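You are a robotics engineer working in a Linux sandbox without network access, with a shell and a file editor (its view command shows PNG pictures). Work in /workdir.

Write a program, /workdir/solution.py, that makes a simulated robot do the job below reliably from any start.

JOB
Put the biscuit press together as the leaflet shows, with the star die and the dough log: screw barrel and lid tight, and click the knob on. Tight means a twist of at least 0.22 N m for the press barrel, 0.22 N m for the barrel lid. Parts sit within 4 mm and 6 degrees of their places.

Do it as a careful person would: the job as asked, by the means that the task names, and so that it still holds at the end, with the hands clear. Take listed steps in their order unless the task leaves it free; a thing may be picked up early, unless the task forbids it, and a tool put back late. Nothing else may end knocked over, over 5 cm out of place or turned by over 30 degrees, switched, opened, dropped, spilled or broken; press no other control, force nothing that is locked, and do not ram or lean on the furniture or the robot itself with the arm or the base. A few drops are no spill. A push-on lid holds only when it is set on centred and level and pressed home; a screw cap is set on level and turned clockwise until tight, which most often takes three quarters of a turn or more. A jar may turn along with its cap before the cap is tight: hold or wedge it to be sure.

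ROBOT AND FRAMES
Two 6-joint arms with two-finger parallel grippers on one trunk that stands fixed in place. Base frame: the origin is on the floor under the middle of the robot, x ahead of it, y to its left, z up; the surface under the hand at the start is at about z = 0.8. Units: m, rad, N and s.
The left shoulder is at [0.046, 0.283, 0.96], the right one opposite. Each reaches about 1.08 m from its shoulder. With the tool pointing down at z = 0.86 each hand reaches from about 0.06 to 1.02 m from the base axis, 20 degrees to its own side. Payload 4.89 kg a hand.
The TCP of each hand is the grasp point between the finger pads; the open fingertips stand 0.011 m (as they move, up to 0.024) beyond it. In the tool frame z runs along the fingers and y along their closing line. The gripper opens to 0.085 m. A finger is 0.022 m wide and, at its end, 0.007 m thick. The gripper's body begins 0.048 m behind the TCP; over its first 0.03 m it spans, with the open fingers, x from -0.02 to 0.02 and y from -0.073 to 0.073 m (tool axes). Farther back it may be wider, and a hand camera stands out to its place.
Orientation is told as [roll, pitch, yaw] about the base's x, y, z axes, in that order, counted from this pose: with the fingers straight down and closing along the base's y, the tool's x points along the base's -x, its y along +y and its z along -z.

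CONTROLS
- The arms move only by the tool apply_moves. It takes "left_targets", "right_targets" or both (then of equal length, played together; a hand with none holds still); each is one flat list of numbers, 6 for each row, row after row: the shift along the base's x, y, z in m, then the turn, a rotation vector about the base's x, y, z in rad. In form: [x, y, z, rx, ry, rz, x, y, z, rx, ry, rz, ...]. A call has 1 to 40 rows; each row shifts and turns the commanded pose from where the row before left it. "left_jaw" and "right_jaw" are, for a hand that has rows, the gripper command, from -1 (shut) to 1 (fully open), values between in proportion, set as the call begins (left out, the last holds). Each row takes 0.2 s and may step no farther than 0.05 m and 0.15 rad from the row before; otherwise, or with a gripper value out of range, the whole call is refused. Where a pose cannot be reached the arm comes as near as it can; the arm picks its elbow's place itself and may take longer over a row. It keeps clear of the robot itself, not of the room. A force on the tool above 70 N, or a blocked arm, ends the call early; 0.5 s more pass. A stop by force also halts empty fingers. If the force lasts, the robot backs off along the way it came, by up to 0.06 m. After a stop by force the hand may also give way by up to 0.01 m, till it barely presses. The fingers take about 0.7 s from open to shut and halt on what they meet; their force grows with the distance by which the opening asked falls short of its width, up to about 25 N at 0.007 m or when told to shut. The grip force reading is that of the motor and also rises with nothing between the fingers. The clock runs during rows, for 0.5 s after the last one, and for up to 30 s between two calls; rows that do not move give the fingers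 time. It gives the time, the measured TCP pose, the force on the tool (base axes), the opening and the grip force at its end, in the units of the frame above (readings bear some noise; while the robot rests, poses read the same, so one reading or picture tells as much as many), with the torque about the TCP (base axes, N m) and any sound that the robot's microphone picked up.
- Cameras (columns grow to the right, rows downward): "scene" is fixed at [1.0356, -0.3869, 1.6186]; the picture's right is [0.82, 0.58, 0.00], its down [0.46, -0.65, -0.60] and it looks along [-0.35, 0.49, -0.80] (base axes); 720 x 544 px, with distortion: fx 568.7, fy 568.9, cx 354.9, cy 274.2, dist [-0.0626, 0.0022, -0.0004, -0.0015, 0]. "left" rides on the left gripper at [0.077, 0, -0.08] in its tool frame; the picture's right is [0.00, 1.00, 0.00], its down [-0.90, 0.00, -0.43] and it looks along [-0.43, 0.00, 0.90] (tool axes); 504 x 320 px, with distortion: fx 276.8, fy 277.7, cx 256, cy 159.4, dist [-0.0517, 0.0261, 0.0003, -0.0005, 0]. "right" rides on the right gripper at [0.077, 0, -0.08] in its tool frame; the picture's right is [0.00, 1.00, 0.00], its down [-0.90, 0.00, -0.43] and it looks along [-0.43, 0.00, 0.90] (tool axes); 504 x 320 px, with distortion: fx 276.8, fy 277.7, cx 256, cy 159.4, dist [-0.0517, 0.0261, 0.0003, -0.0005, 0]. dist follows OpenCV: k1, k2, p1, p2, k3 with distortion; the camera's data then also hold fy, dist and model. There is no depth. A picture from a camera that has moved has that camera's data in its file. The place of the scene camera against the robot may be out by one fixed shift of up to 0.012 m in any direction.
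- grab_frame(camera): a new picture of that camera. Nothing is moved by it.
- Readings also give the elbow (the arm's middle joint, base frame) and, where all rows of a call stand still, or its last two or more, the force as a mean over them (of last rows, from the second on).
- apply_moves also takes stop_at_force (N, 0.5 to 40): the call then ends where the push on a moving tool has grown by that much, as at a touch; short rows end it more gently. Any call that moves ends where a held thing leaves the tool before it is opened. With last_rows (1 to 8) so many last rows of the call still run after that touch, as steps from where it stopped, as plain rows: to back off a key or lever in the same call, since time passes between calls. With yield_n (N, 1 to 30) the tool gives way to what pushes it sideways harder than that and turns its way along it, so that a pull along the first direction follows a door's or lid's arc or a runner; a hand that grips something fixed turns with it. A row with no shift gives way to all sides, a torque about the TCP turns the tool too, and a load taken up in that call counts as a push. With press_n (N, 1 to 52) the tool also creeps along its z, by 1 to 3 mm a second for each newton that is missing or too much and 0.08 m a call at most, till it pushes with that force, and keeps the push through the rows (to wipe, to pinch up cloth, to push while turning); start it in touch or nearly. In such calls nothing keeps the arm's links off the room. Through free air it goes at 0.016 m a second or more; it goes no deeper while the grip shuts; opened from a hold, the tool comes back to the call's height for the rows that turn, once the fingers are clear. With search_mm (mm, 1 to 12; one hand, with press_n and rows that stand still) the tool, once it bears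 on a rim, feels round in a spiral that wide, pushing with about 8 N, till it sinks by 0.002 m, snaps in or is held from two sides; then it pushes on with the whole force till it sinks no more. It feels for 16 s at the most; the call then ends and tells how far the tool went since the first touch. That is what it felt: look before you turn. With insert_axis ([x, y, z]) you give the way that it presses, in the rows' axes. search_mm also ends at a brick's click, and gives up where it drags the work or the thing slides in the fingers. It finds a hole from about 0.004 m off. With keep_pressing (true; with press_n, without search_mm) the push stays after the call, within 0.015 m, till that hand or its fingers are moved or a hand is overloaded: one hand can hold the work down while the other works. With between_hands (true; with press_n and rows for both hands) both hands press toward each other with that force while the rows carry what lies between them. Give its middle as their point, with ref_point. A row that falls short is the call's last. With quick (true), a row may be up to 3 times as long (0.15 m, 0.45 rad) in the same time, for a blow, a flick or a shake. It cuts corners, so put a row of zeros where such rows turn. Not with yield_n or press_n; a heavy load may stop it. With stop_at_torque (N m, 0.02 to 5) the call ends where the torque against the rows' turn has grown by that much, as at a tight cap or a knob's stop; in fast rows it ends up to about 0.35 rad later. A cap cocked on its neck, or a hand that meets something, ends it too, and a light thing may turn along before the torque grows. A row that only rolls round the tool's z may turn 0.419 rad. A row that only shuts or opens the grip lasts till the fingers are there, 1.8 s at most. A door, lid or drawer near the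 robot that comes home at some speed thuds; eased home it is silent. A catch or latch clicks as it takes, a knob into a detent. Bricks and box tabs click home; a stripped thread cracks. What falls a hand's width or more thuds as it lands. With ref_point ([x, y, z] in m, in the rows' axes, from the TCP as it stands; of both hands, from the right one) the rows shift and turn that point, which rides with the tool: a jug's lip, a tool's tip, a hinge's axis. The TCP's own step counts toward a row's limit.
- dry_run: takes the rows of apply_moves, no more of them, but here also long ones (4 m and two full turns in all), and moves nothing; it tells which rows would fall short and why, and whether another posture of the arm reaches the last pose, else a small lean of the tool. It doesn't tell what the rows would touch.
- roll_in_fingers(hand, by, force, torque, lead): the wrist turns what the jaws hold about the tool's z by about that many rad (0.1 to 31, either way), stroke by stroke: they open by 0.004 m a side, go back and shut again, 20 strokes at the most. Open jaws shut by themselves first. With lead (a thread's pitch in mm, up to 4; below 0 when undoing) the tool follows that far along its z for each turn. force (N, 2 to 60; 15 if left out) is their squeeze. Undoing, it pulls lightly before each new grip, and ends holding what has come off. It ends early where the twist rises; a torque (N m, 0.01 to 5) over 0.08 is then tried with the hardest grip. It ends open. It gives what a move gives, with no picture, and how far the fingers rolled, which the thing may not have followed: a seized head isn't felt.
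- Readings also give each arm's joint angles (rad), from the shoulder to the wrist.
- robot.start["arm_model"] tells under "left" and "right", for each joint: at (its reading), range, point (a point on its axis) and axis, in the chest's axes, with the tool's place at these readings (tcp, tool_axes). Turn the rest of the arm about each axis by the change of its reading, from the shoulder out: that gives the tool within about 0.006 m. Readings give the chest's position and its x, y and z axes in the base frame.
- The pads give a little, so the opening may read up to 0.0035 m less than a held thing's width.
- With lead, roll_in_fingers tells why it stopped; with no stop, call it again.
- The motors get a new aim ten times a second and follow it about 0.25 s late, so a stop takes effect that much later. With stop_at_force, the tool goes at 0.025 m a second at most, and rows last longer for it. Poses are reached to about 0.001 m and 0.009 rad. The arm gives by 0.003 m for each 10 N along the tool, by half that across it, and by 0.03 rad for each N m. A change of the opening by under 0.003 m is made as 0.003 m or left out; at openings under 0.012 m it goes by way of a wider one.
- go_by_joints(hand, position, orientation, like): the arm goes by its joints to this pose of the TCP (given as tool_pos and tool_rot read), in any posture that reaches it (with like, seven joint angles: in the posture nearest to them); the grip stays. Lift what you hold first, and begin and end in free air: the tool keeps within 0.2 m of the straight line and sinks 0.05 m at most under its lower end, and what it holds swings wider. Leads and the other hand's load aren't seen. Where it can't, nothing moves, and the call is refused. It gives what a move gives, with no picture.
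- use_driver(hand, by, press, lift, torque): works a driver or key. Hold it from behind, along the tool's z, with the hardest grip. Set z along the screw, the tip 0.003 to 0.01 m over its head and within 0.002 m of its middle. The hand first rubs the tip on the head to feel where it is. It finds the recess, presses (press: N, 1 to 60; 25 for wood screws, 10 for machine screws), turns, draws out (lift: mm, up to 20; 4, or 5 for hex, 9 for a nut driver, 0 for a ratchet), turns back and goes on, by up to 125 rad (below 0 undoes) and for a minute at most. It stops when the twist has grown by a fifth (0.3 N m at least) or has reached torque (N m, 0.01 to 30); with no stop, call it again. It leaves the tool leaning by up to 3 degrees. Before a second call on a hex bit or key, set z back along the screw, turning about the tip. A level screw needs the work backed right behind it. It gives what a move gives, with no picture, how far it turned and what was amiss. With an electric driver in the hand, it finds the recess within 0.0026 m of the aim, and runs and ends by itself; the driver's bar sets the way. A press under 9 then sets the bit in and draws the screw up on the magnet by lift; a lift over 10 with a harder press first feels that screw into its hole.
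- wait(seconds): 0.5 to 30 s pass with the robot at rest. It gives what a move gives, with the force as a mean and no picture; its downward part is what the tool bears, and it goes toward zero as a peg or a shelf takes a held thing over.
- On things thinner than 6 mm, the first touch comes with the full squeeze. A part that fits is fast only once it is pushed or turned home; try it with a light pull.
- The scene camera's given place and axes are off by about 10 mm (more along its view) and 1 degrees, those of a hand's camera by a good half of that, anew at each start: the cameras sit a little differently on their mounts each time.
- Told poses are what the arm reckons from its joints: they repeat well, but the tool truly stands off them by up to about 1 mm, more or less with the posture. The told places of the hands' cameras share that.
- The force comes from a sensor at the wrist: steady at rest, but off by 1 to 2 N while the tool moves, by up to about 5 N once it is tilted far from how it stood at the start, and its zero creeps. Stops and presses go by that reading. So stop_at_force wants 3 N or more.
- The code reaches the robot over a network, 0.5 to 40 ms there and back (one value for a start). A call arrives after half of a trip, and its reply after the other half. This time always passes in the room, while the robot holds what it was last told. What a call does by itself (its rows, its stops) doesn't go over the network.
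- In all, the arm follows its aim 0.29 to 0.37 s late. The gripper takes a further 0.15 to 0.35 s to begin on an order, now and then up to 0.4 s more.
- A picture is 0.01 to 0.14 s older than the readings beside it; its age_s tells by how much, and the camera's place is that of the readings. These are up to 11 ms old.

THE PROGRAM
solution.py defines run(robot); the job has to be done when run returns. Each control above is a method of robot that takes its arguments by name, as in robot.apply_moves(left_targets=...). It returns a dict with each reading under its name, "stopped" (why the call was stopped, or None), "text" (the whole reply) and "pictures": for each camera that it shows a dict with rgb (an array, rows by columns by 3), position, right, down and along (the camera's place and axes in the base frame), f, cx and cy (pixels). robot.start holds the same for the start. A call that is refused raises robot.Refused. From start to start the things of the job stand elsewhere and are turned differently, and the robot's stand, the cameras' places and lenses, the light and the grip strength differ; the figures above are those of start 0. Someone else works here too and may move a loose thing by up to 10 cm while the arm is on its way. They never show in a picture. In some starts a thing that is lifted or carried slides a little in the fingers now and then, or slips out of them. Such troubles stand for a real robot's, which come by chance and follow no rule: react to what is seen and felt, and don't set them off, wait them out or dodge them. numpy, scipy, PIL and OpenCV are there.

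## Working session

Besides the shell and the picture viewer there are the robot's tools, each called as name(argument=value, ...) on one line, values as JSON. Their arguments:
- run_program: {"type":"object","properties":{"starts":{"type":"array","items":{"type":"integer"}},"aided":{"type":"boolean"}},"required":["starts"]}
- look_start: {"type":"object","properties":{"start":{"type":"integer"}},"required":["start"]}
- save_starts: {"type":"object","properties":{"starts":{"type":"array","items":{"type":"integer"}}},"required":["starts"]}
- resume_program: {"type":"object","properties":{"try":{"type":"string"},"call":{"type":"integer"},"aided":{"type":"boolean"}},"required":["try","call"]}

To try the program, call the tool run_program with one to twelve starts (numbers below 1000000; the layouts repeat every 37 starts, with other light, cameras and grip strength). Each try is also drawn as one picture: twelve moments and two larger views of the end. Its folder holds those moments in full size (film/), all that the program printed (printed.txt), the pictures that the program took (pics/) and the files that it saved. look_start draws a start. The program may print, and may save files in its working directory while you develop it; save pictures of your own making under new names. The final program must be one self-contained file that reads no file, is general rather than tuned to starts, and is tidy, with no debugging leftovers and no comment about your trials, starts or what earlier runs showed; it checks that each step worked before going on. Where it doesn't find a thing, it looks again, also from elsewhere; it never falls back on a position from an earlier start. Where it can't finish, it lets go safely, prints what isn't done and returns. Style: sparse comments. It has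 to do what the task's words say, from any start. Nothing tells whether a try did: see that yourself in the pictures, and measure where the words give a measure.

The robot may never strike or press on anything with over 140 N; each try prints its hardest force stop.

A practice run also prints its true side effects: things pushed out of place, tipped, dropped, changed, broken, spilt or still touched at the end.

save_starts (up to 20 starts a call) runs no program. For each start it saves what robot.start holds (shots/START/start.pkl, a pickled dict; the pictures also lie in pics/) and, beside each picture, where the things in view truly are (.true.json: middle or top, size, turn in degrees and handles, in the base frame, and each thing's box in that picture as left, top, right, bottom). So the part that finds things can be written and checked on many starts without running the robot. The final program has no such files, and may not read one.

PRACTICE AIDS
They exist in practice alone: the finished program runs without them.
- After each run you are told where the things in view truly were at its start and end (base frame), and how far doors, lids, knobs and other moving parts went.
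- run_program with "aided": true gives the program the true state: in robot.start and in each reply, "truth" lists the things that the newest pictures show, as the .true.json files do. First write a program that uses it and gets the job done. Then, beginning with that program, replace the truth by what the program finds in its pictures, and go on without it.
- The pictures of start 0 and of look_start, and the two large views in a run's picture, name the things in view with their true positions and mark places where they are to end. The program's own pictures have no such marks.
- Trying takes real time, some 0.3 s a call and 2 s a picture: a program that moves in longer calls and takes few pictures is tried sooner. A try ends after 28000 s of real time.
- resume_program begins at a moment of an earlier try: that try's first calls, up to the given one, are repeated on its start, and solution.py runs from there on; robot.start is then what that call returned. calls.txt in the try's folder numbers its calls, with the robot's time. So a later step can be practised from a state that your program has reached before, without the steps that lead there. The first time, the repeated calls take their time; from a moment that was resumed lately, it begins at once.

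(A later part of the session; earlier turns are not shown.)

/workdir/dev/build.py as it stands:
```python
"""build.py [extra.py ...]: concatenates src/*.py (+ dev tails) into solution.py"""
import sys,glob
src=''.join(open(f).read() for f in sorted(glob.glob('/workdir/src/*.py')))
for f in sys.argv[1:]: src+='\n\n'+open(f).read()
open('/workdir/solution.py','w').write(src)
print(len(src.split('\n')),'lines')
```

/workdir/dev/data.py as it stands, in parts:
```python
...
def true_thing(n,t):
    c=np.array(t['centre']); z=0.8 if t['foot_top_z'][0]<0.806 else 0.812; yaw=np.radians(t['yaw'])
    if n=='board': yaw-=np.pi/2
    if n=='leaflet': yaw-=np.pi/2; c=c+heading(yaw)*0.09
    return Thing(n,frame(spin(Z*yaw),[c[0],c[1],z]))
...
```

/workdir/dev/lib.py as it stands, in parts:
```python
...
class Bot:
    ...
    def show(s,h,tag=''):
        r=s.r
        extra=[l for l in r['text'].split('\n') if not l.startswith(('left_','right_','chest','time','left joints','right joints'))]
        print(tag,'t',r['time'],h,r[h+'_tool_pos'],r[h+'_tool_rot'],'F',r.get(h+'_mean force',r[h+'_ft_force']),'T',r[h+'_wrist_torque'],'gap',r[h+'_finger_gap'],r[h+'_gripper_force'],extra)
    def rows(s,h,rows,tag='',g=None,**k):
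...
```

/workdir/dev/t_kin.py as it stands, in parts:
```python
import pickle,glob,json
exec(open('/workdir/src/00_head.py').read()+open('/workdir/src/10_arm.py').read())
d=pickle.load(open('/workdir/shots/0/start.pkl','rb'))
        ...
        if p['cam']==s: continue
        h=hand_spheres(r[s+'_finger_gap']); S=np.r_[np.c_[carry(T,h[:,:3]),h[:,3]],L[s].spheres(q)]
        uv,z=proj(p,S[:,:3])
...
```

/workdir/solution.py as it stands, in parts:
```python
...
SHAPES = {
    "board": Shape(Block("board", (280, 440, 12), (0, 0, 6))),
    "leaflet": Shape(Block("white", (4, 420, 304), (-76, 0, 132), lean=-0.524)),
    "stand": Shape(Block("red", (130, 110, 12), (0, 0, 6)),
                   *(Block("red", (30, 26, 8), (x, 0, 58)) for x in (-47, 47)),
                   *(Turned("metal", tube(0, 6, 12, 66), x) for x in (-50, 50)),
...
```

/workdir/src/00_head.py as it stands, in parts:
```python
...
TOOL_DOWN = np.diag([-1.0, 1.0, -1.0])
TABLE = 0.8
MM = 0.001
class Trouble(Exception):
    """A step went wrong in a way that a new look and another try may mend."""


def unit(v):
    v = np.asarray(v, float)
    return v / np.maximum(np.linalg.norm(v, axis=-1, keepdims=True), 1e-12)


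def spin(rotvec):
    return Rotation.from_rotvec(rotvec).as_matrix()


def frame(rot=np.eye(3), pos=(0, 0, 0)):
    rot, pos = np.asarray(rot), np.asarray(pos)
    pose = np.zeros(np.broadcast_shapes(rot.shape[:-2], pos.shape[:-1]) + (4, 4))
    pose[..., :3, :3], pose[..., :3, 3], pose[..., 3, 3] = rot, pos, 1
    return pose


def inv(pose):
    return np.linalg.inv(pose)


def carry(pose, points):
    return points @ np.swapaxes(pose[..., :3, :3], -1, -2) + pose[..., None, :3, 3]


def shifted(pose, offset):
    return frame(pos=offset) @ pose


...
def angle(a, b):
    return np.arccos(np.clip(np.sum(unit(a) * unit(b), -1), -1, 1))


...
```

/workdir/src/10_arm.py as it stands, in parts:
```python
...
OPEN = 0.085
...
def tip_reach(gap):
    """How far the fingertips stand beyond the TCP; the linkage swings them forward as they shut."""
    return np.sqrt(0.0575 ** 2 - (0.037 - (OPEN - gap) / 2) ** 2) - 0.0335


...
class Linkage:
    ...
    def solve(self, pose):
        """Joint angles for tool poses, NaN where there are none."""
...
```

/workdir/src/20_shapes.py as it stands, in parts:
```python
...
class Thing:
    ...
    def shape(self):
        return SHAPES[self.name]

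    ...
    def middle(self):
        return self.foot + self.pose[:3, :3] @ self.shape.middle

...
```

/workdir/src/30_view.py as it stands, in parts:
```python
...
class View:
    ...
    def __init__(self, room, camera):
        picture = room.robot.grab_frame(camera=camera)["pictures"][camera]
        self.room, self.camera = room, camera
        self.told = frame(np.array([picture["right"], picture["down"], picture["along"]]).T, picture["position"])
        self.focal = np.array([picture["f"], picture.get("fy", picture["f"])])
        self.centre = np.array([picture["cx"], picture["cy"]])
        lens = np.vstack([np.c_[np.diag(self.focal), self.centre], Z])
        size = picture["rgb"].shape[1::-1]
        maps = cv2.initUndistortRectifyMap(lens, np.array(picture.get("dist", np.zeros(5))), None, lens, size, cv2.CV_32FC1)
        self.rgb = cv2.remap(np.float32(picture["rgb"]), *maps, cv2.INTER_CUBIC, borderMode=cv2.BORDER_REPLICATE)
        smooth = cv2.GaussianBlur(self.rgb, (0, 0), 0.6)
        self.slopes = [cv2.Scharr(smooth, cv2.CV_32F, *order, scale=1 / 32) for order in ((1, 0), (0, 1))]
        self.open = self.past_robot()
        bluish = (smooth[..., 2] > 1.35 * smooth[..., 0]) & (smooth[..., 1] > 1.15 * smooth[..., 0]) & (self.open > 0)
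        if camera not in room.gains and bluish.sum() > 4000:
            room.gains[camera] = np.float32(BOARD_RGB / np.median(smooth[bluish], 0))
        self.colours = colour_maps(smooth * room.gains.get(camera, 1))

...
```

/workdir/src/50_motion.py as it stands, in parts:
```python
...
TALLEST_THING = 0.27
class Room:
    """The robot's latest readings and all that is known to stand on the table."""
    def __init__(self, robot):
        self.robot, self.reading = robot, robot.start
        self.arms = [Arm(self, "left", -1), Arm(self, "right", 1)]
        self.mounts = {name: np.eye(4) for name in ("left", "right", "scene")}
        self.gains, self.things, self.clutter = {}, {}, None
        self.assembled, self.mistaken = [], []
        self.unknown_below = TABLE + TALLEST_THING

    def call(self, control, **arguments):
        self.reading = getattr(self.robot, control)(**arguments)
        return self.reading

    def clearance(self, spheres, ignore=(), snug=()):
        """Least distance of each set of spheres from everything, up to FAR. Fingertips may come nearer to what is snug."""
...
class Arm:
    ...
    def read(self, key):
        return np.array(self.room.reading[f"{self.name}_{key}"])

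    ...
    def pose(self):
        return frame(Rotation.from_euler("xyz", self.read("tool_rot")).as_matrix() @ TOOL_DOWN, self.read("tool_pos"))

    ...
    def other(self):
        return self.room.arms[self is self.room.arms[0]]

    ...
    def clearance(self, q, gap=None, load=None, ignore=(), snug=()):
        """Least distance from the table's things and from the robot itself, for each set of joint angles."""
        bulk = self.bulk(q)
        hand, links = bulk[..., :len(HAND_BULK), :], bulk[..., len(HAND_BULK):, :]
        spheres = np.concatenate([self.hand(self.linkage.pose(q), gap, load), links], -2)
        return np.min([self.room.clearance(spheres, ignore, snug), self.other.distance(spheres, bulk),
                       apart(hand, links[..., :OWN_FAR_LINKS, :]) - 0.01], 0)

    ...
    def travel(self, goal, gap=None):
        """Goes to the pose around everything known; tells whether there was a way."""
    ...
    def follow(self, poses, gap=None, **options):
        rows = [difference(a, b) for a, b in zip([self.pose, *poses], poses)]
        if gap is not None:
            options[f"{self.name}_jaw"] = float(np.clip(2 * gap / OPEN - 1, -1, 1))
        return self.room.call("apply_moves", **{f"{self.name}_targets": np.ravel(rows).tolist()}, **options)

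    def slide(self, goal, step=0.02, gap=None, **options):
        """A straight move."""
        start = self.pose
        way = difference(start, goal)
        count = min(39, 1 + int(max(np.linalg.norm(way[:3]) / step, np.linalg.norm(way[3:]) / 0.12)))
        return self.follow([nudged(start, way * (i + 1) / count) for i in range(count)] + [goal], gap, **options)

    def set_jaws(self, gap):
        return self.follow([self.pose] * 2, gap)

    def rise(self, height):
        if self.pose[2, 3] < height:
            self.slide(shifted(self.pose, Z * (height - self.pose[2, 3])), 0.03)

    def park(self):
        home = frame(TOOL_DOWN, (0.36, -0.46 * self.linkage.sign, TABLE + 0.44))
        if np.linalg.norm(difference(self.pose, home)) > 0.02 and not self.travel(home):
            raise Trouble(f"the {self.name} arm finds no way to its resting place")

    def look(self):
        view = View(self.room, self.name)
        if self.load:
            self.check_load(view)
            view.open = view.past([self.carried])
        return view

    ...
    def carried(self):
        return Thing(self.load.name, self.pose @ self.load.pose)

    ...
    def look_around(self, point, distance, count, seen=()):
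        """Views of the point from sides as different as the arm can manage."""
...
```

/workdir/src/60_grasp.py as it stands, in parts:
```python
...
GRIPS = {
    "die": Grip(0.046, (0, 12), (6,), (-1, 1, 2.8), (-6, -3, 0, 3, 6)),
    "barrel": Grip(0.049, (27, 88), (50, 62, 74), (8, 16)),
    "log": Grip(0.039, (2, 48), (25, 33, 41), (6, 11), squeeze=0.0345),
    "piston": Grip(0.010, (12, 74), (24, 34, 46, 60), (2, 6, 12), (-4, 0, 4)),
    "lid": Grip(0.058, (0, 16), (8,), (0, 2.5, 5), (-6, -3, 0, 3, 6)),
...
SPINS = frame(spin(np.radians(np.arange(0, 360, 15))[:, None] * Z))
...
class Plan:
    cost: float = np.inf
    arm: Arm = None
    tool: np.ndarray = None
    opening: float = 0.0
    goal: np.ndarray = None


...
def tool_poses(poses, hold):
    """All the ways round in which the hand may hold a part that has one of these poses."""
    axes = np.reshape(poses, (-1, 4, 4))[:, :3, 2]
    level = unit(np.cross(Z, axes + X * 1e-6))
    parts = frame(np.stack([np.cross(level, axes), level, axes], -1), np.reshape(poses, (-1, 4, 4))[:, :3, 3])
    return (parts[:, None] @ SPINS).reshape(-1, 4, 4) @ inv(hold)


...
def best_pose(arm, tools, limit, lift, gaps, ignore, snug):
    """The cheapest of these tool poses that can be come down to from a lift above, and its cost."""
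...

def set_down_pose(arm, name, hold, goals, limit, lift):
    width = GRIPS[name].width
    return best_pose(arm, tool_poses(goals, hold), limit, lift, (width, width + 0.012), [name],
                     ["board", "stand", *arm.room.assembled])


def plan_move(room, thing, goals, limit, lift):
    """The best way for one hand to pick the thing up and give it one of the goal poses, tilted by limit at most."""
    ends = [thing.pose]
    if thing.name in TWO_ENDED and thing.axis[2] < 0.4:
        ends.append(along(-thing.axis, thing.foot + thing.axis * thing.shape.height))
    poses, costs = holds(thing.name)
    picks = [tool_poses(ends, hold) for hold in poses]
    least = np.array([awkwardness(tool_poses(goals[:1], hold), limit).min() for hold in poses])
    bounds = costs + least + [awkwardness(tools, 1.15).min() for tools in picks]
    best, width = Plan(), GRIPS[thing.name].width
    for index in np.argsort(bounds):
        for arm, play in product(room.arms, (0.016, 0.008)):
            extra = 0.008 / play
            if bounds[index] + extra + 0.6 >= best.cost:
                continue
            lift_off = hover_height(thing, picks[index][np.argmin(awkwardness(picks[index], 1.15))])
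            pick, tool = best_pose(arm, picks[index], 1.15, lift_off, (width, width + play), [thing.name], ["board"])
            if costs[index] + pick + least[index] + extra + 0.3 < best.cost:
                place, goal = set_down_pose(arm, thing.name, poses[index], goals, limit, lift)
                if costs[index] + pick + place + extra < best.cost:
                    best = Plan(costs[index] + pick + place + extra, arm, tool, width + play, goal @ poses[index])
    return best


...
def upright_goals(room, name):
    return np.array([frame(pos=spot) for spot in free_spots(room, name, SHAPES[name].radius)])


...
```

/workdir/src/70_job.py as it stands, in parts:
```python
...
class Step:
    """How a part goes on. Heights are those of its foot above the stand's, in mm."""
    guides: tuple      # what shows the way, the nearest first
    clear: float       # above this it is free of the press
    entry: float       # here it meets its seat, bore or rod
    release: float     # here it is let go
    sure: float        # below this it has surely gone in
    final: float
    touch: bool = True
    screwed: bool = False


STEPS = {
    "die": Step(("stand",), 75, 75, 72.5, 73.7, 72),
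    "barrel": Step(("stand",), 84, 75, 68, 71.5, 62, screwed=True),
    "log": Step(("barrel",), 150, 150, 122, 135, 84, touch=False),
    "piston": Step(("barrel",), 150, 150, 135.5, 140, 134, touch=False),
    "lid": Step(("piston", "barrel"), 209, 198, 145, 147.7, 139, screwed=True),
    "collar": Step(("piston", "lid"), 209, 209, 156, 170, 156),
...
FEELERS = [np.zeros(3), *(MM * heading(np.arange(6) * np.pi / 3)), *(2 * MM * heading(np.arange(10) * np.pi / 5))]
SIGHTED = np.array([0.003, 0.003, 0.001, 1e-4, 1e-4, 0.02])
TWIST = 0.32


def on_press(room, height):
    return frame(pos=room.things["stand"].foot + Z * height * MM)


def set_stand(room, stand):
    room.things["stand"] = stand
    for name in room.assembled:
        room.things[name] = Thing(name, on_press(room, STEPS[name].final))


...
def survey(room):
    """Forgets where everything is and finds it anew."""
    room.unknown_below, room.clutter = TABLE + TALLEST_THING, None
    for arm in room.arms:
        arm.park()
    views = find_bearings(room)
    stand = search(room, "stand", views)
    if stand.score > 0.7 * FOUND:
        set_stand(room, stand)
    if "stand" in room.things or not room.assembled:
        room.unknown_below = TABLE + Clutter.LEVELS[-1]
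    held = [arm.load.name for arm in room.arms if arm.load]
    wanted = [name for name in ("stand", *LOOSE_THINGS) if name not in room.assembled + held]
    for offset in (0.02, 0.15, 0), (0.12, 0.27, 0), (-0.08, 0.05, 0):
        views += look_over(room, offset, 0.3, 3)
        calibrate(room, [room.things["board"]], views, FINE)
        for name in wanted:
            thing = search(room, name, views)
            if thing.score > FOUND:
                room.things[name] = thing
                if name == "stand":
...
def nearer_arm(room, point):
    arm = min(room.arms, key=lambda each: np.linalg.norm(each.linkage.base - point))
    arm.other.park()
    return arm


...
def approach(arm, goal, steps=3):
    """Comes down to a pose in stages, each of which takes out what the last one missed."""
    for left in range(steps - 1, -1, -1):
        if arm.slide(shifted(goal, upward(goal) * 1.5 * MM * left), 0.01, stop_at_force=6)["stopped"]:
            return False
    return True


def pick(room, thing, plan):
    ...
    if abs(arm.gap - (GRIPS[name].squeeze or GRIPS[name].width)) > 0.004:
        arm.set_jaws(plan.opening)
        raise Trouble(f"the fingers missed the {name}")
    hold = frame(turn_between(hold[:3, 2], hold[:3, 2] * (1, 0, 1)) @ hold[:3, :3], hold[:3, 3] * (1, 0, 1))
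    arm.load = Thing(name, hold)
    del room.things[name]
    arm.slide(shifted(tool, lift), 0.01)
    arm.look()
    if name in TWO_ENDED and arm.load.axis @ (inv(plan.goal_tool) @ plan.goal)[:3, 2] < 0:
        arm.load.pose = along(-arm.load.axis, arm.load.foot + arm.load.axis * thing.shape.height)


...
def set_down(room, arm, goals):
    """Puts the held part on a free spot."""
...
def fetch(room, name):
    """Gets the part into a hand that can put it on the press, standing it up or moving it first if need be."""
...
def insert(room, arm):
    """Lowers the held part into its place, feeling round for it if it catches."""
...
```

View /workdir/runs/012_start0/film.png

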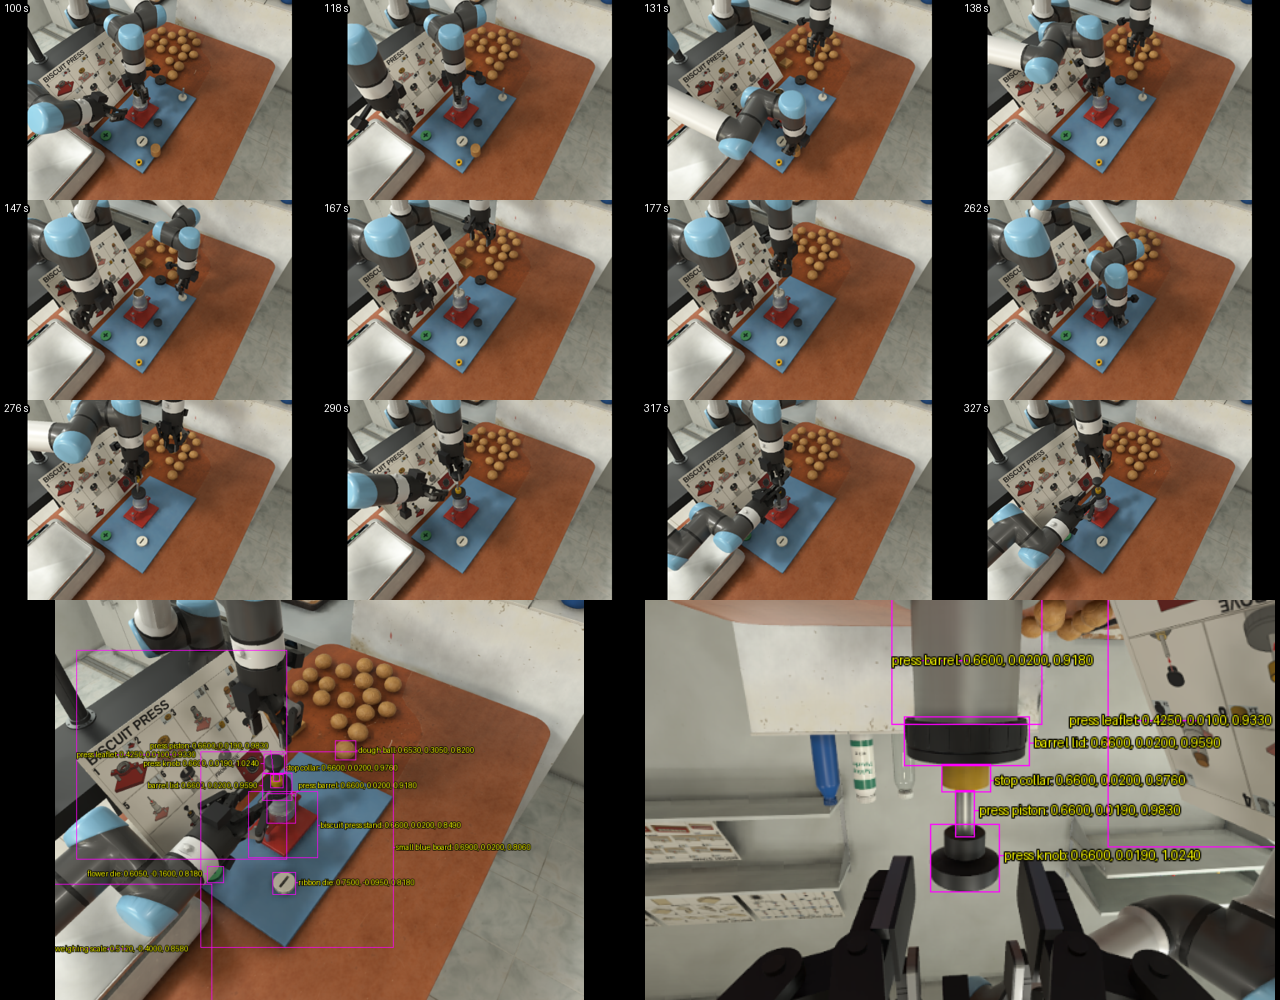

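```bash
cd /workdir; df -h . | tail -1; du -sh runs; ls runs/014_start3/pics | head -8; ls runs/012*/pics | head; grep -h -A1 -i "roll" runs/0{07,08,09,10,11}*/log.txt | cut -c1-420 | head -20; python3 - <<'E'
import pickle
s=pickle.load(open('/workdir/shots/0/start.pkl','rb'))
print(s['arm_model']['left']['range'])
E
cat dev/tab.py
```

```text
/dev/vda        252G  1.9G   80G   3% /
472M	runs
000_left.json
000_left.png
000_right.json
000_right.png
000_scene.json
000_scene.png
006_scene.json
006_scene.png
106_right.json
106_right.png
109_right.json
109_right.png
113_right.json
113_right.png
115_right.json
115_right.png
116_scene.json
116_scene.png
roll t 261.7 left [0.6599, 0.02, 0.9746] [0.007, -0.007, -0.536] F [-0.5, -0.78, 0.4] T [0.13, -0.09, -0.01] gap 0.0716 0.1 ['fingers rolled: 12.06', 'strokes: 6', 'stopped: the twist at the wrist rose to the torque asked for']
   TRUE barrel lid [0.66, 0.02, 0.959] 91.0 0 [0.951, 0.968] {}
--
roll t 274.5 left [0.6599, 0.02, 0.9749] [0.006, -0.007, -0.569] F [-0.39, -1.35, 0.23] T [0.21, -0.05, -0.01] gap 0.072 0.1 ['fingers rolled: 0.0', 'strokes: 2', 'stopped: the twist at the wrist rose to the torque asked for']
   TRUE barrel lid [0.66, 0.02, 0.959] 87.0 0 [0.951, 0.968] {}
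--
roll t 117.8 left [0.6605, 0.0201, 0.9546] [0.0, -0.002, -2.494] F [-0.25, -0.97, 0.68] T [0.15, -0.03, -0.01] gap 0.0728 0.0 ['fingers rolled: 0.297', 'strokes: 2', 'stopped: the twist at the wrist rose to the torque asked for']
   TRUE press barrel [0.66, 0.02, 0.918] 25.0 0 [0.874, 0.962] {}
--
roll t 247.8 left [0.66, 0.0195, 0.9775] [-0.005, -0.004, -1.52] F [-0.03, -0.96, 0.11] T [0.13, -0.01, -0.02] gap 0.0716 0.0 ['fingers rolled: 12.95', 'strokes: 6', 'stopped: the twist at the wrist rose to the torque asked for']
   TRUE barrel lid [0.66, 0.02, 0.959] 21.0 0 [0.951, 0.968] {}
[[-2.96706, 2.96706], [-1.65806, 1.95477], [0.0, 0.0], [0.03491, 2.86234], [-1.15192, 4.76475], [-2.96706, 2.96706], [-3.05433, 3.05433]]
import json,glob,os,pickle,numpy as np
names=["small blue board","biscuit press stand","press barrel","star die","flower die","ribbon die","chilled dough log","press piston","stop collar","barrel lid","press knob","press leaflet"]
for s in range(37):
    if not os.path.exists(f'shots/{s}/start.pkl'): continue
    T={}
    for c in ['scene','left','right']:
        for t in json.load(open(f'shots/{s}/pics/000_{c}.true.json'))['things']: T[t['name']]=t
    d=pickle.load(open(f'shots/{s}/start.pkl','rb'))
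    print(s, 'L',d['left_tool_pos'],'R',d['right_tool_pos'],'cam',d['pictures']['scene']['position'])
    print('   ',' | '.join((n.split()[-1] if 'die' not in n else n.split()[0])+' %.3f %.3f %.3f y%d'%(*T[n]['centre'],T[n].get('yaw',0)) if n in T else n+' -' for n in names))
    print('    others',set(T)-set(names))
```

```bash
cd /workdir; python3 - <<'E'
import re
def sub(f,a,b,n=1):
    s=open(f).read(); assert a in s,(f,a); open(f,'w').write(s.replace(a,b) if n==0 else s.replace(a,b,n))
sub('src/00_head.py','''may mend."""
''','''may mend."""


class Moved(Trouble):
    """A part is not where it was last seen."""
''')
sub('src/50_motion.py','self.assembled, self.mistaken = [], []','self.assembled, self.mistaken = {}, []')
sub('src/60_grasp.py','''    goal: np.ndarray = None
''','''    hold: np.ndarray = None
''')
sub('src/60_grasp.py','place, goal = set_down_pose(arm, thing.name, poses[index], goals, limit, lift)','place, _ = set_down_pose(arm, thing.name, poses[index], goals, limit, lift)')
sub('src/60_grasp.py','width + play, goal @ poses[index])','width + play, poses[index])')
f='src/70_job.py'
sub(f,'arm.load.axis @ (inv(plan.goal_tool) @ plan.goal)[:3, 2] < 0','arm.load.axis @ plan.hold[:3, 2] < 0')
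sub(f,'''    for name in room.assembled:
        room.things[name] = Thing(name, on_press(room, STEPS[name].final))''','''    for name, height in room.assembled.items():
        room.things[name] = Thing(name, on_press(room, height))''')
sub(f,'''    room.unknown_below, room.clutter = TABLE + TALLEST_THING, None
    for arm in room.arms:
        arm.park()
''','''    room.unknown_below, room.clutter = TABLE + TALLEST_THING, None
''')
sub(f,'if name not in room.assembled + held]','if name not in (*room.assembled, *held)]')
sub(f,'''    sure: float        # below this it has surely gone in
    final: float
    touch: bool = True
    screwed: bool = False
''','''    sure: float        # below this it has surely gone in
    rest: float        # here it comes to rest
    touch: bool = True
''')
sub(f,'68, 71.5, 62, screwed=True)','68, 71.5, 68)')
sub(f,'145, 147.7, 139, screwed=True)','145, 147.7, 145)')
sub(f,'TWIST = 0.32\n','')
open('src/80_finish.py','w').write('''

def stands_on_press(room, name, height):
    """Looks closely at the press; tells whether the part stands on it, level, with its foot at this height."""
    top = on_press(room, height)[:3, 3] + Z * SHAPES[name].height
    room.things.setdefault(name, Thing(name, on_press(room, height)))
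    views = nearer_arm(room, top).look_around(top, 0.15, 3)
    room.assembled.pop(name, None)
    others = room.things.values()
    set_stand(room, fit(room.things["stand"], views, FINE + FINE, FLAT, others, riders=[room.things[n] for n in room.assembled]))
    place = on_press(room, height)
    tries = [fit(Thing(name, shifted(place, Z * up)), views, FINE + FINE, SEATED, others) for up in (0, 0.003, 0.006)]
    for thing in tries:
        thing.score = agreement(thing, views, others)
    thing = room.things[name] = max(tries, key=lambda each: each.score)
    if thing.score < 0.7 * FOUND:
        del room.things[name]
    elif np.linalg.norm(thing.foot - place[:3, 3]) < 2.5 * MM and angle(thing.axis, Z) < 0.07:
        room.assembled[name] = height
        set_stand(room, room.things["stand"])
    return name in room.assembled


def align(arm, names):
    """Takes a look at the press from where the hand is; gives how far it stands off from where it was thought to be."""
    parts = [Thing(name, arm.room.things[name].pose) for name in names]
    blockers = [thing for thing in arm.room.things.values() if thing.name not in names] + parts
    views = [arm.look()]
    fit(parts[0], views, FINE + FINE, SIGHTED * (1, 1, 0.1, 1, 1, 1), blockers, riders=parts[1:])
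    if max(agreement(part, views, blockers) for part in parts) < 0.6 * FOUND:
        raise Trouble("the press is no longer where it was")
    return parts[0].foot - arm.room.things[names[0]].foot


# ---------------------------------------------------------------- screwing

PITCH = 3
TWIST = 0.32
THREADS = {"barrel": (62, 78), "lid": (139, 23.5)}  # height of the foot when tight, and of the TCP above the foot


def screwing_pose(room, name):
    """An arm and its pose along the press's axis, with the wrist free to roll either way."""
    tcp = room.things[name].foot + Z * THREADS[name][1] * MM
    for lean in 0, 0.015, 0.03, 0.045:
        for arm in sorted(room.arms, key=lambda each: np.linalg.norm(each.linkage.base - tcp)):
            axis = unit(np.cross(tcp - arm.linkage.base, Z))
            tools = frame(spin(axis * lean) @ TOOL_DOWN, tcp) @ SPINS
            rolls = np.abs(arm.linkage.solve(shifted(tools, Z * 0.004))[:, 5])
            if not np.isnan(rolls).all():
                return arm, tools[np.nanargmin(rolls)]
    raise Trouble(f"neither hand can reach round the {name}")


def screw(room, name):
    arm, tool = screwing_pose(room, name)
    arm.other.park()
    if not arm.travel(shifted(tool, Z * 0.004), OPEN):
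        raise Trouble(f"the {arm.name} arm finds no way to the {name}")
    if not approach(arm, shifted(tool, align(arm, [name, "stand"])), 2):
        raise Trouble(f"the fingers met something beside the {name}")
    stops = 0
    for _ in range(4):
        reply = room.call("roll_in_fingers", hand=arm.name, by=20, force=25, torque=TWIST, lead=PITCH)
        stops += "torque asked for" in reply["text"]
        if stops == 2:
            break
    arm.slide(frame(tool[:3, :3], arm.pose[:3, 3] + Z * 0.004), gap=OPEN)
    loose, tight = room.assembled[name], THREADS[name][0]
    if stands_on_press(room, name, tight) and stops == 2:
        return
    if name in room.things:
        room.assembled[name] = np.clip((room.things[name].foot - room.things["stand"].foot)[2] / MM, tight, loose)
    raise Trouble(f"the {name} is not screwed tight")


# ---------------------------------------------------------------- clicking the knob on

ROD_HEIGHT = 184
ROD_GAP = 0.034
ROD_LIFT = 0.003
STACK = ("lid", "barrel", "collar", "piston", "knob")


def backed(tool, distance):
    return shifted(tool, -tool[..., :3, 2] * distance)


def rod_pinches(room):
    """Arms and their level poses for pinching the rod between collar and knob, best first."""
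    yaw, dip, over = np.array(list(product(np.radians(range(0, 360, 10)), np.radians((0, 3, 6)), (0, np.pi)))).T
    rot = spin(Z * yaw[:, None]) @ spin(Y * (dip[:, None] - np.pi / 2)) @ TOOL_DOWN @ spin(Z * over[:, None])
    tools = frame(rot, on_press(room, ROD_HEIGHT)[:3, 3] - rot[:, :, 2] * (tip_reach(0.01) - 0.008))
    options = []
    for arm in room.arms:
        q = np.array([arm.linkage.solve(shifted(backed(tools, back), Z * up)) for back, up in ((0, 0), (0, -0.01), (0.03, 0), (0.06, 0))])
        for i in np.flatnonzero(np.abs(q - q[0]).max((0, 2)) < 0.6):
            free = arm.clearance(q[:, i], ROD_GAP, ignore=STACK).min()
            cost = 10 * dip[i] + 2 * (rot[i, 2, 0] > 0) + 3 * max(0.6 - q[:, i, 4].min(), 0) + 0.1 * abs(q[0, i, 5])
            if free > 0.008:
                options.append((cost + 0.03 / free, arm, tools[i]))
    return [option[1:] for option in sorted(options, key=lambda option: option[0])]


def pinch_rod(arm, tool):
    """Feels for the lid's top, grips the rod just above the collar, and lifts the piston off the dough."""
    tool = shifted(tool, align(arm, STACK))
    if any(arm.slide(shifted(backed(tool, back), -Z * 0.006), 0.006, stop_at_force=5)["stopped"] for back in (0.025, 0)):
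        raise Trouble("the fingers met something beside the rod")
    if not arm.slide(shifted(tool, -Z * 0.022), 0.001, stop_at_force=3)["stopped"]:
        raise Trouble("the fingers did not meet the lid")
    tool[2, 3] = arm.pose[2, 3] + SHAPES["collar"].height + MM
    for _ in range(2):
        arm.slide(tool)
    arm.set_jaws(0)
    if abs(arm.gap - GRIPS["piston"].width) > 0.003:
        raise Trouble("the fingers missed the rod")
    arm.slide(shifted(arm.pose, Z * ROD_LIFT))


def press_knob(room, arm):
    """Presses on the knob with shut fingers until it snaps."""
    top = room.things["knob"].foot + Z * (SHAPES["knob"].height + ROD_LIFT)
    tools = np.concatenate([tool_poses(frame(pos=top), frame(spin(Y * lean) @ TOOL_DOWN, (-0.01 * np.sign(lean), 0, tip_reach(0))))
                            for lean in np.radians(range(-40, 41, 10))])
    _, tool = best_pose(arm, tools, 0.8, 0.025, (0, 0), ["knob"], STACK)
    if tool is None or not arm.travel(shifted(tool, Z * 0.025), 0):
        raise Trouble(f"the {arm.name} arm finds no way to the knob")
    try:
        approach(arm, shifted(tool, Z * 0.004), 2)
        unloaded = arm.read("ft_force")[2]
        if arm.slide(shifted(tool, -Z * 0.006), 0.001, stop_at_force=3)["stopped"]:
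            touch = arm.pose[2, 3]
            while arm.read("ft_force")[2] - unloaded < 32 and touch - arm.pose[2, 3] < ROD_LIFT + 0.004:
                reply = arm.follow([shifted(arm.pose, -Z * 1.5 * MM)] * 3)
                if "snap" in reply["text"]:
                    return
        raise Trouble("the knob did not click")
    finally:
        arm.slide(shifted(tool, Z * 0.03))


def click(room):
    """One hand holds the rod, so that the push doesn't go into the dough, while the other presses the knob on."""
    for arm in room.arms:
        arm.park()
    for arm, tool in rod_pinches(room)[:12]:
        if arm.travel(backed(tool, 0.06), ROD_GAP):
            break
    else:
        raise Trouble("neither hand can get at the rod")
    try:
        pinch_rod(arm, tool)
        press_knob(room, arm.other)
    finally:
        arm.slide(shifted(arm.pose, Z * min(tool[2, 3] - arm.pose[2, 3], 0)))
        arm.set_jaws(ROD_GAP + 0.012)
        arm.slide(backed(tool, 0.06), 0.01)
    arm.other.park()
    if not stands_on_press(room, "knob", STEPS["knob"].rest - 1):
        raise Trouble("the knob is not in its place")


# ---------------------------------------------------------------- from start to end

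def assemble(room, name):
    rest = STEPS[name].rest
    holding = [arm for arm in room.arms if arm.load]
    if not holding and name not in room.things:
        stands_on_press(room, name, rest)
    if name not in room.assembled:
        insert(room, holding[0] if holding else fetch(room, name))
        if not stands_on_press(room, name, rest):
            raise Trouble(f"the {name} is not in its place")
    if name in THREADS:
        screw(room, name)
    if name == "knob":
        click(room)


def withdraw(room):
    for arm in sorted(room.arms, key=lambda each: each.pose[2, 3]):
        try:
            arm.park()
        except Trouble:
            arm.rise(TABLE + 0.36)
            arm.park()


def run(robot):
    room, left = Room(robot), list(STEPS)
    for arm in room.arms:
        arm.rise(TABLE + 0.36)
    failures = 0
    while left and failures < 5:
        try:
            withdraw(room)
            survey(room)
            while left:
                assemble(room, left[0])
                left, failures = left[1:], 0
        except (Trouble, robot.Refused) as trouble:
            print(f"Looking again: {trouble}")
            failures += 1
    try:
        for arm in room.arms:
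            if arm.load and room.clutter:
                set_down(room, arm, upright_goals(room, arm.load.name))
        withdraw(room)
    except (Trouble, robot.Refused) as trouble:
        print(f"The hands may not be clear: {trouble}")
    print("Not done: " + ", ".join(left) if left else "The press is put together.")
''')
sub(f,'''SIGHTED = np.array([0.003, 0.003, 0.001, 1e-4, 1e-4, 0.02])
''','''SIGHTED = np.array([0.003, 0.003, 0.001, 1e-4, 1e-4, 0.02])
SEATED = np.array([0.003, 0.003, 0.004, 0.05, 0.05, 0.001])
''')
E
cat > dev/hooks.py <<'E'
import pickle as _pickle, sys as _sys, time as _time, os as _os, traceback as _tb
_NAMES={'biscuit press stand':'stand','star die':'die','flower die':'flower die','ribbon die':'ribbon die','press barrel':'barrel','chilled dough log':'log','press piston':'piston','barrel lid':'lid','stop collar':'collar','press knob':'knob','small blue board':'board','press leaflet':'leaflet'}
_S=dict(log=None,truth={},rec=[],depth=0,t=0,room=None)
def L(*a):
    if _S['log']: print('%6.1f'%_S['t'],' '*_S['depth'],*a,file=_S['log'])
def _r(v,k=1000,d=1): return str(np.round(np.asarray(v,float)*k,d).tolist()).replace(',','')
def _desc(t):
    if not isinstance(t,Thing): return repr(t)[:60]
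    s='%s mid%s tilt%.1f sc%.2f'%(t.name,_r(t.middle),np.degrees(angle(t.axis,Z)),t.score)
    u=_S['truth'].get(t.name)
    if u:
        c=carry(t.pose,t.shape.corners)
        s+=' ERR%s ttilt%s'%(_r(np.r_[t.middle[:2],c[:,2].max()]-np.r_[u['centre'][:2],(u.get('foot_top_z') or [0,0])[1]]),u.get('tilt'))
    return s
class _Robot:
    def __init__(s,robot): s.r=robot; s.start=robot.start; s.Refused=robot.Refused; s.note(robot.start,'start',{})
    def note(s,r,k,a):
        for t in r.get('truth') or []:
            if t['name'] in _NAMES: _S['truth'][_NAMES[t['name']]]=t
        _S['t']=r.get('time',_S['t'])
        q={x:y for x,y in r.items() if x!='pictures'}; q['pictures']={c:{x:y for x,y in p.items() if x!='rgb'} for c,p in (r.get('pictures') or {}).items()}
        _S['rec'].append((k,a,q))
        if k in('apply_moves','roll_in_fingers'):
            h=a.get('hand') or ('left' if 'left_targets' in a else 'right')
            extra=[l[:90] for l in r['text'].split('\n') if l and not l.startswith(('left_','right_','chest','time','left joints','right joints','picture'))]
            o={x:(round(y,3) if isinstance(y,float) else y) for x,y in a.items() if not x.endswith('targets') and x!='hand'}
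            L('.%d'%(len(_S['rec'])-1),h[0],len(a.get(h+'_targets',[]))//6,o or '',_r(r[h+'_tool_pos']),'F',_r(r[h+'_ft_force'],1),'g',_r(r[h+'_finger_gap']),extra or '')
        elif k=='grab_frame': L('.%d'%(len(_S['rec'])-1),'pic',a['camera'])
        return r
    def __getattr__(s,k):
        f=getattr(s.r,k)
        return lambda **a: s.note(f(**a),k,a)
def _wrap(owner,name,pre=None,post=None):
    f=owner[name] if isinstance(owner,dict) else getattr(owner,name)
    def g(*a,**k):
        if pre: L('>',name,pre(*a,**k)); _S['depth']+=1
        c=_time.process_time()
        try: r=f(*a,**k)
        except Trouble as e:
            if pre: L('!',name,e)
            raise
        finally:
            if pre: _S['depth']-=1
        if post: L('<',name,post(r,*a,**k),'cpu%.1f'%(_time.process_time()-c))
        return r
    if isinstance(owner,dict): owner[name]=g
    else: setattr(owner,name,g)
_G=globals()
_tilt=lambda p:'%.0f'%np.degrees(angle(p[:3,2],-Z))
_wrap(_G,'survey',lambda room:'',lambda r,room:''.join('\n          '+_desc(t) for t in room.things.values())+' yaw%.1f'%np.degrees(np.arctan2(*room.things['stand'].pose[1::-1,0])))
_wrap(_G,'assemble',lambda room,n:n)
_wrap(_G,'locate',lambda room,n:n,lambda r,*a:_desc(r))
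_wrap(_G,'plan_move',None,lambda p,*a:'none' if p.arm is None else 'cost%.2f %s tilt%s open%.0f lean%.0f hold%s'%(p.cost,p.arm.name,_tilt(p.tool),p.opening*1000,np.degrees(np.arctan2(p.hold[0,2],-p.hold[2,2])),_r(p.hold[:3,3])))
_wrap(_G,'pick',lambda room,t,p:t.name,lambda r,room,t,p:'')
_wrap(_G,'set_down',lambda *a:'')
_wrap(_G,'insert',lambda *a:'')
_wrap(_G,'let_go',lambda room,arm,l:_desc(arm.carried)+' rel%s'%_r(arm.carried.foot-room.things['stand'].foot))
_wrap(_G,'stands_on_press',lambda room,n,h:n,lambda r,room,n,h:'%s %s | %s yaw%.1f'%(r,_S.get('seat'),_desc(room.things['stand']),np.degrees(np.arctan2(*room.things['stand'].pose[1::-1,0]))))
_wrap(_G,'align',None,lambda r,*a:_r(r))
for _n in 'screw','click','pinch_rod','press_knob': _wrap(_G,_n,lambda *a:'')
_wrap(Arm,'check_load',None,lambda r,arm,v:_desc(arm.carried)+' hold%s lean%.1f sc%.2f'%(_r(arm.load.foot),np.degrees(np.arctan2(arm.load.axis[0],-arm.load.axis[2])),arm.load.score))
_agree=agreement
def agreement(thing,views,others=()):
    a=_agree(thing,views,others); who=_sys._getframe(1)
    while who.f_code.co_name.startswith('<'): who=who.f_back
    if who.f_code.co_name in('pick','insert','align','stands_on_press'): L('  =',who.f_code.co_name,_desc(thing),'agree%.2f'%a)
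    return a
_run=run
def run(robot):
    _S['log']=open(getattr(robot,'_logname',None) or 'log.txt','w',buffering=1)
    try: _run(_Robot(robot))
    except Exception: L(_tb.format_exc()); raise
    finally:
        L('cpu',_time.process_time())
        if not getattr(robot,'_logname',None): _pickle.dump(_S['rec'],open('rec.pkl','wb'))
E
python3 dev/build.py dev/hooks.py; cat runs/014_start3/pics/006_scene.json | head -c 600; head -12 runs/014_start3/calls.txt
```

```text
1661 lines
{"position": [1.2474, 0.7102, 1.4513], "right": [-0.8463, 0.5328, 0.0], "down": [0.2945, 0.4677, -0.8334], "along": [-0.444, -0.7053, -0.5527], "f": 604.3, "cx": 354.9, "cy": 274.2, "fy": 604.5, "dist": [-0.0626, 0.0022, -0.0004, -0.0015, 0], "model": "radial", "age_s": 0.092}1 1.3 s apply_moves
2 4.6 s apply_moves
3 5.7 s apply_moves
4 9.2 s apply_moves
5 9.2 s grab_frame
6 13.1 s apply_moves
7 13.2 s grab_frame
8 18.3 s apply_moves
9 18.3 s grab_frame
10 23.8 s apply_moves
11 28.5 s apply_moves
12 28.6 s grab_frame
```

run_program(starts=[0], aided=true)

```text
start 0: the program ran to its end; ended at 1032 s after 364 calls; force stops 0; side effects: none; picture: runs/015_start0/film.png
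truly, at the start (base frame, m): biscuit press stand middle [0.66, 0.02, 0.849], turned 90.0 degrees; star die middle [0.685, -0.16, 0.818], turned 90.0 degrees; chilled dough log middle [0.825, -0.104, 0.837], turned -128.0 degrees; press piston middle [0.773, 0.202, 0.849], turned -105.0 degrees; stop collar middle [0.796, -0.176, 0.82], turned 1.0 degrees; press barrel middle [0.615, 0.155, 0.856], turned 90.0 degrees; barrel lid middle [0.621, 0.237, 0.82], turned -97.0 degrees; press knob middle [0.758, 0.011, 0.826], turned 26.0 degrees; flower die middle [0.605, -0.16, 0.818], turned 90.0 degrees; ribbon die middle [0.75, -0.095, 0.818], turned 90.0 degrees; weighing scale middle [0.512, -0.4, 0.858], turned -90.0 degrees; press leaflet middle [0.425, 0.01, 0.933], turned 90.0 degrees; dough ball middle [0.653, 0.305, 0.82]; small blue board middle [0.69, 0.02, 0.806], turned 90.0 degrees; dough ball middle [0.647, 0.383, 0.82]; dough block middle [0.475, 0.309, 0.811]
truly, at the end (base frame, m): biscuit press stand middle [0.66, 0.02, 0.849], turned 88.0 degrees; press piston middle [0.659, 0.02, 0.983], turned -131.0 degrees; stop collar middle [0.659, 0.019, 0.976], turned 33.0 degrees; press barrel middle [0.66, 0.02, 0.918], turned 72.0 degrees; barrel lid middle [0.66, 0.02, 0.959], turned -147.0 degrees; press knob middle [0.659, 0.02, 1.024], turned -99.0 degrees; scale tare key middle [0.384, -0.44, 0.865], slid to -0.0 (shut 0.0, open 0.002); scale power key middle [0.384, -0.491, 0.865], slid to -0.0 (shut 0.0, open 0.002); dough ball middle [0.397, 0.459, 0.819]; weighing scale middle [0.512, -0.4, 0.858], turned -90.0 degrees; dough ball middle [0.385, 0.53, 0.818]; rough dough lump middle [0.38, 0.375, 0.814]; dough ball middle [0.456, 0.517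, 0.818]; dough ball middle [0.479, 0.453, 0.819]; dough ball middle [0.381, 0.612, 0.818]
truly, parts that move: scale tare key slides from 0 (shut) to 2 (open) mm: -0 at the start, -0 to -0 on the way, -0 at the end; scale power key slides from 0 (shut) to 2 (open) mm: -0 at the start, -0 to -0 on the way, -0 at the end
The press is put together.
```

```bash
cd /workdir; d=$(ls -d runs/* | tail -1); grep -v '^ *[0-9.]* *\.[0-9]' $d/log.txt | cut -c1-200 | head -80
```

```text
          board mid[689.6 20.6 806.0] tilt0.0 sc0.00 ERR[-0.4 0.6 0.0] ttilt0
          leaflet mid[443.8 11.7 935.3] tilt0.0 sc0.74 ERR[18.8 1.7 1.6] ttilt0
          stand mid[659.5 20.7 850.4] tilt0.3 sc0.32 ERR[-0.5 0.7 0.8] ttilt0
          flower die mid[603.7 -159.6 817.9] tilt0.0 sc0.71 ERR[-1.3 0.4 -0.2] ttilt0
          die mid[683.8 -159.9 817.8] tilt0.0 sc0.84 ERR[-1.2 0.1 -0.4] ttilt0
          collar mid[795.1 -176.4 819.9] tilt0.0 sc0.71 ERR[-0.9 -0.4 -0.2] ttilt0
          lid mid[621.1 238.4 820.2] tilt0.0 sc0.44 ERR[0.1 1.4 -0.6] ttilt0
          knob mid[757.8 11.2 828.4] tilt0.6 sc0.62 ERR[-0.2 0.2 2.2] ttilt0
          ribbon die mid[749.3 -94.9 817.8] tilt0.0 sc0.72 ERR[-0.7 0.1 -0.4] ttilt0
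          piston mid[773.6 202.8 849.0] tilt0.0 sc0.54 ERR[0.6 0.8 -1.0] ttilt0
          barrel mid[615.2 156.1 857.2] tilt0.3 sc0.54 ERR[0.2 1.1 1.2] ttilt0
          log mid[824.6 -104.2 837.2] tilt0.0 sc0.76 ERR[-0.4 -0.2 0.4] ttilt0 yaw89.8 cpu20.2
```

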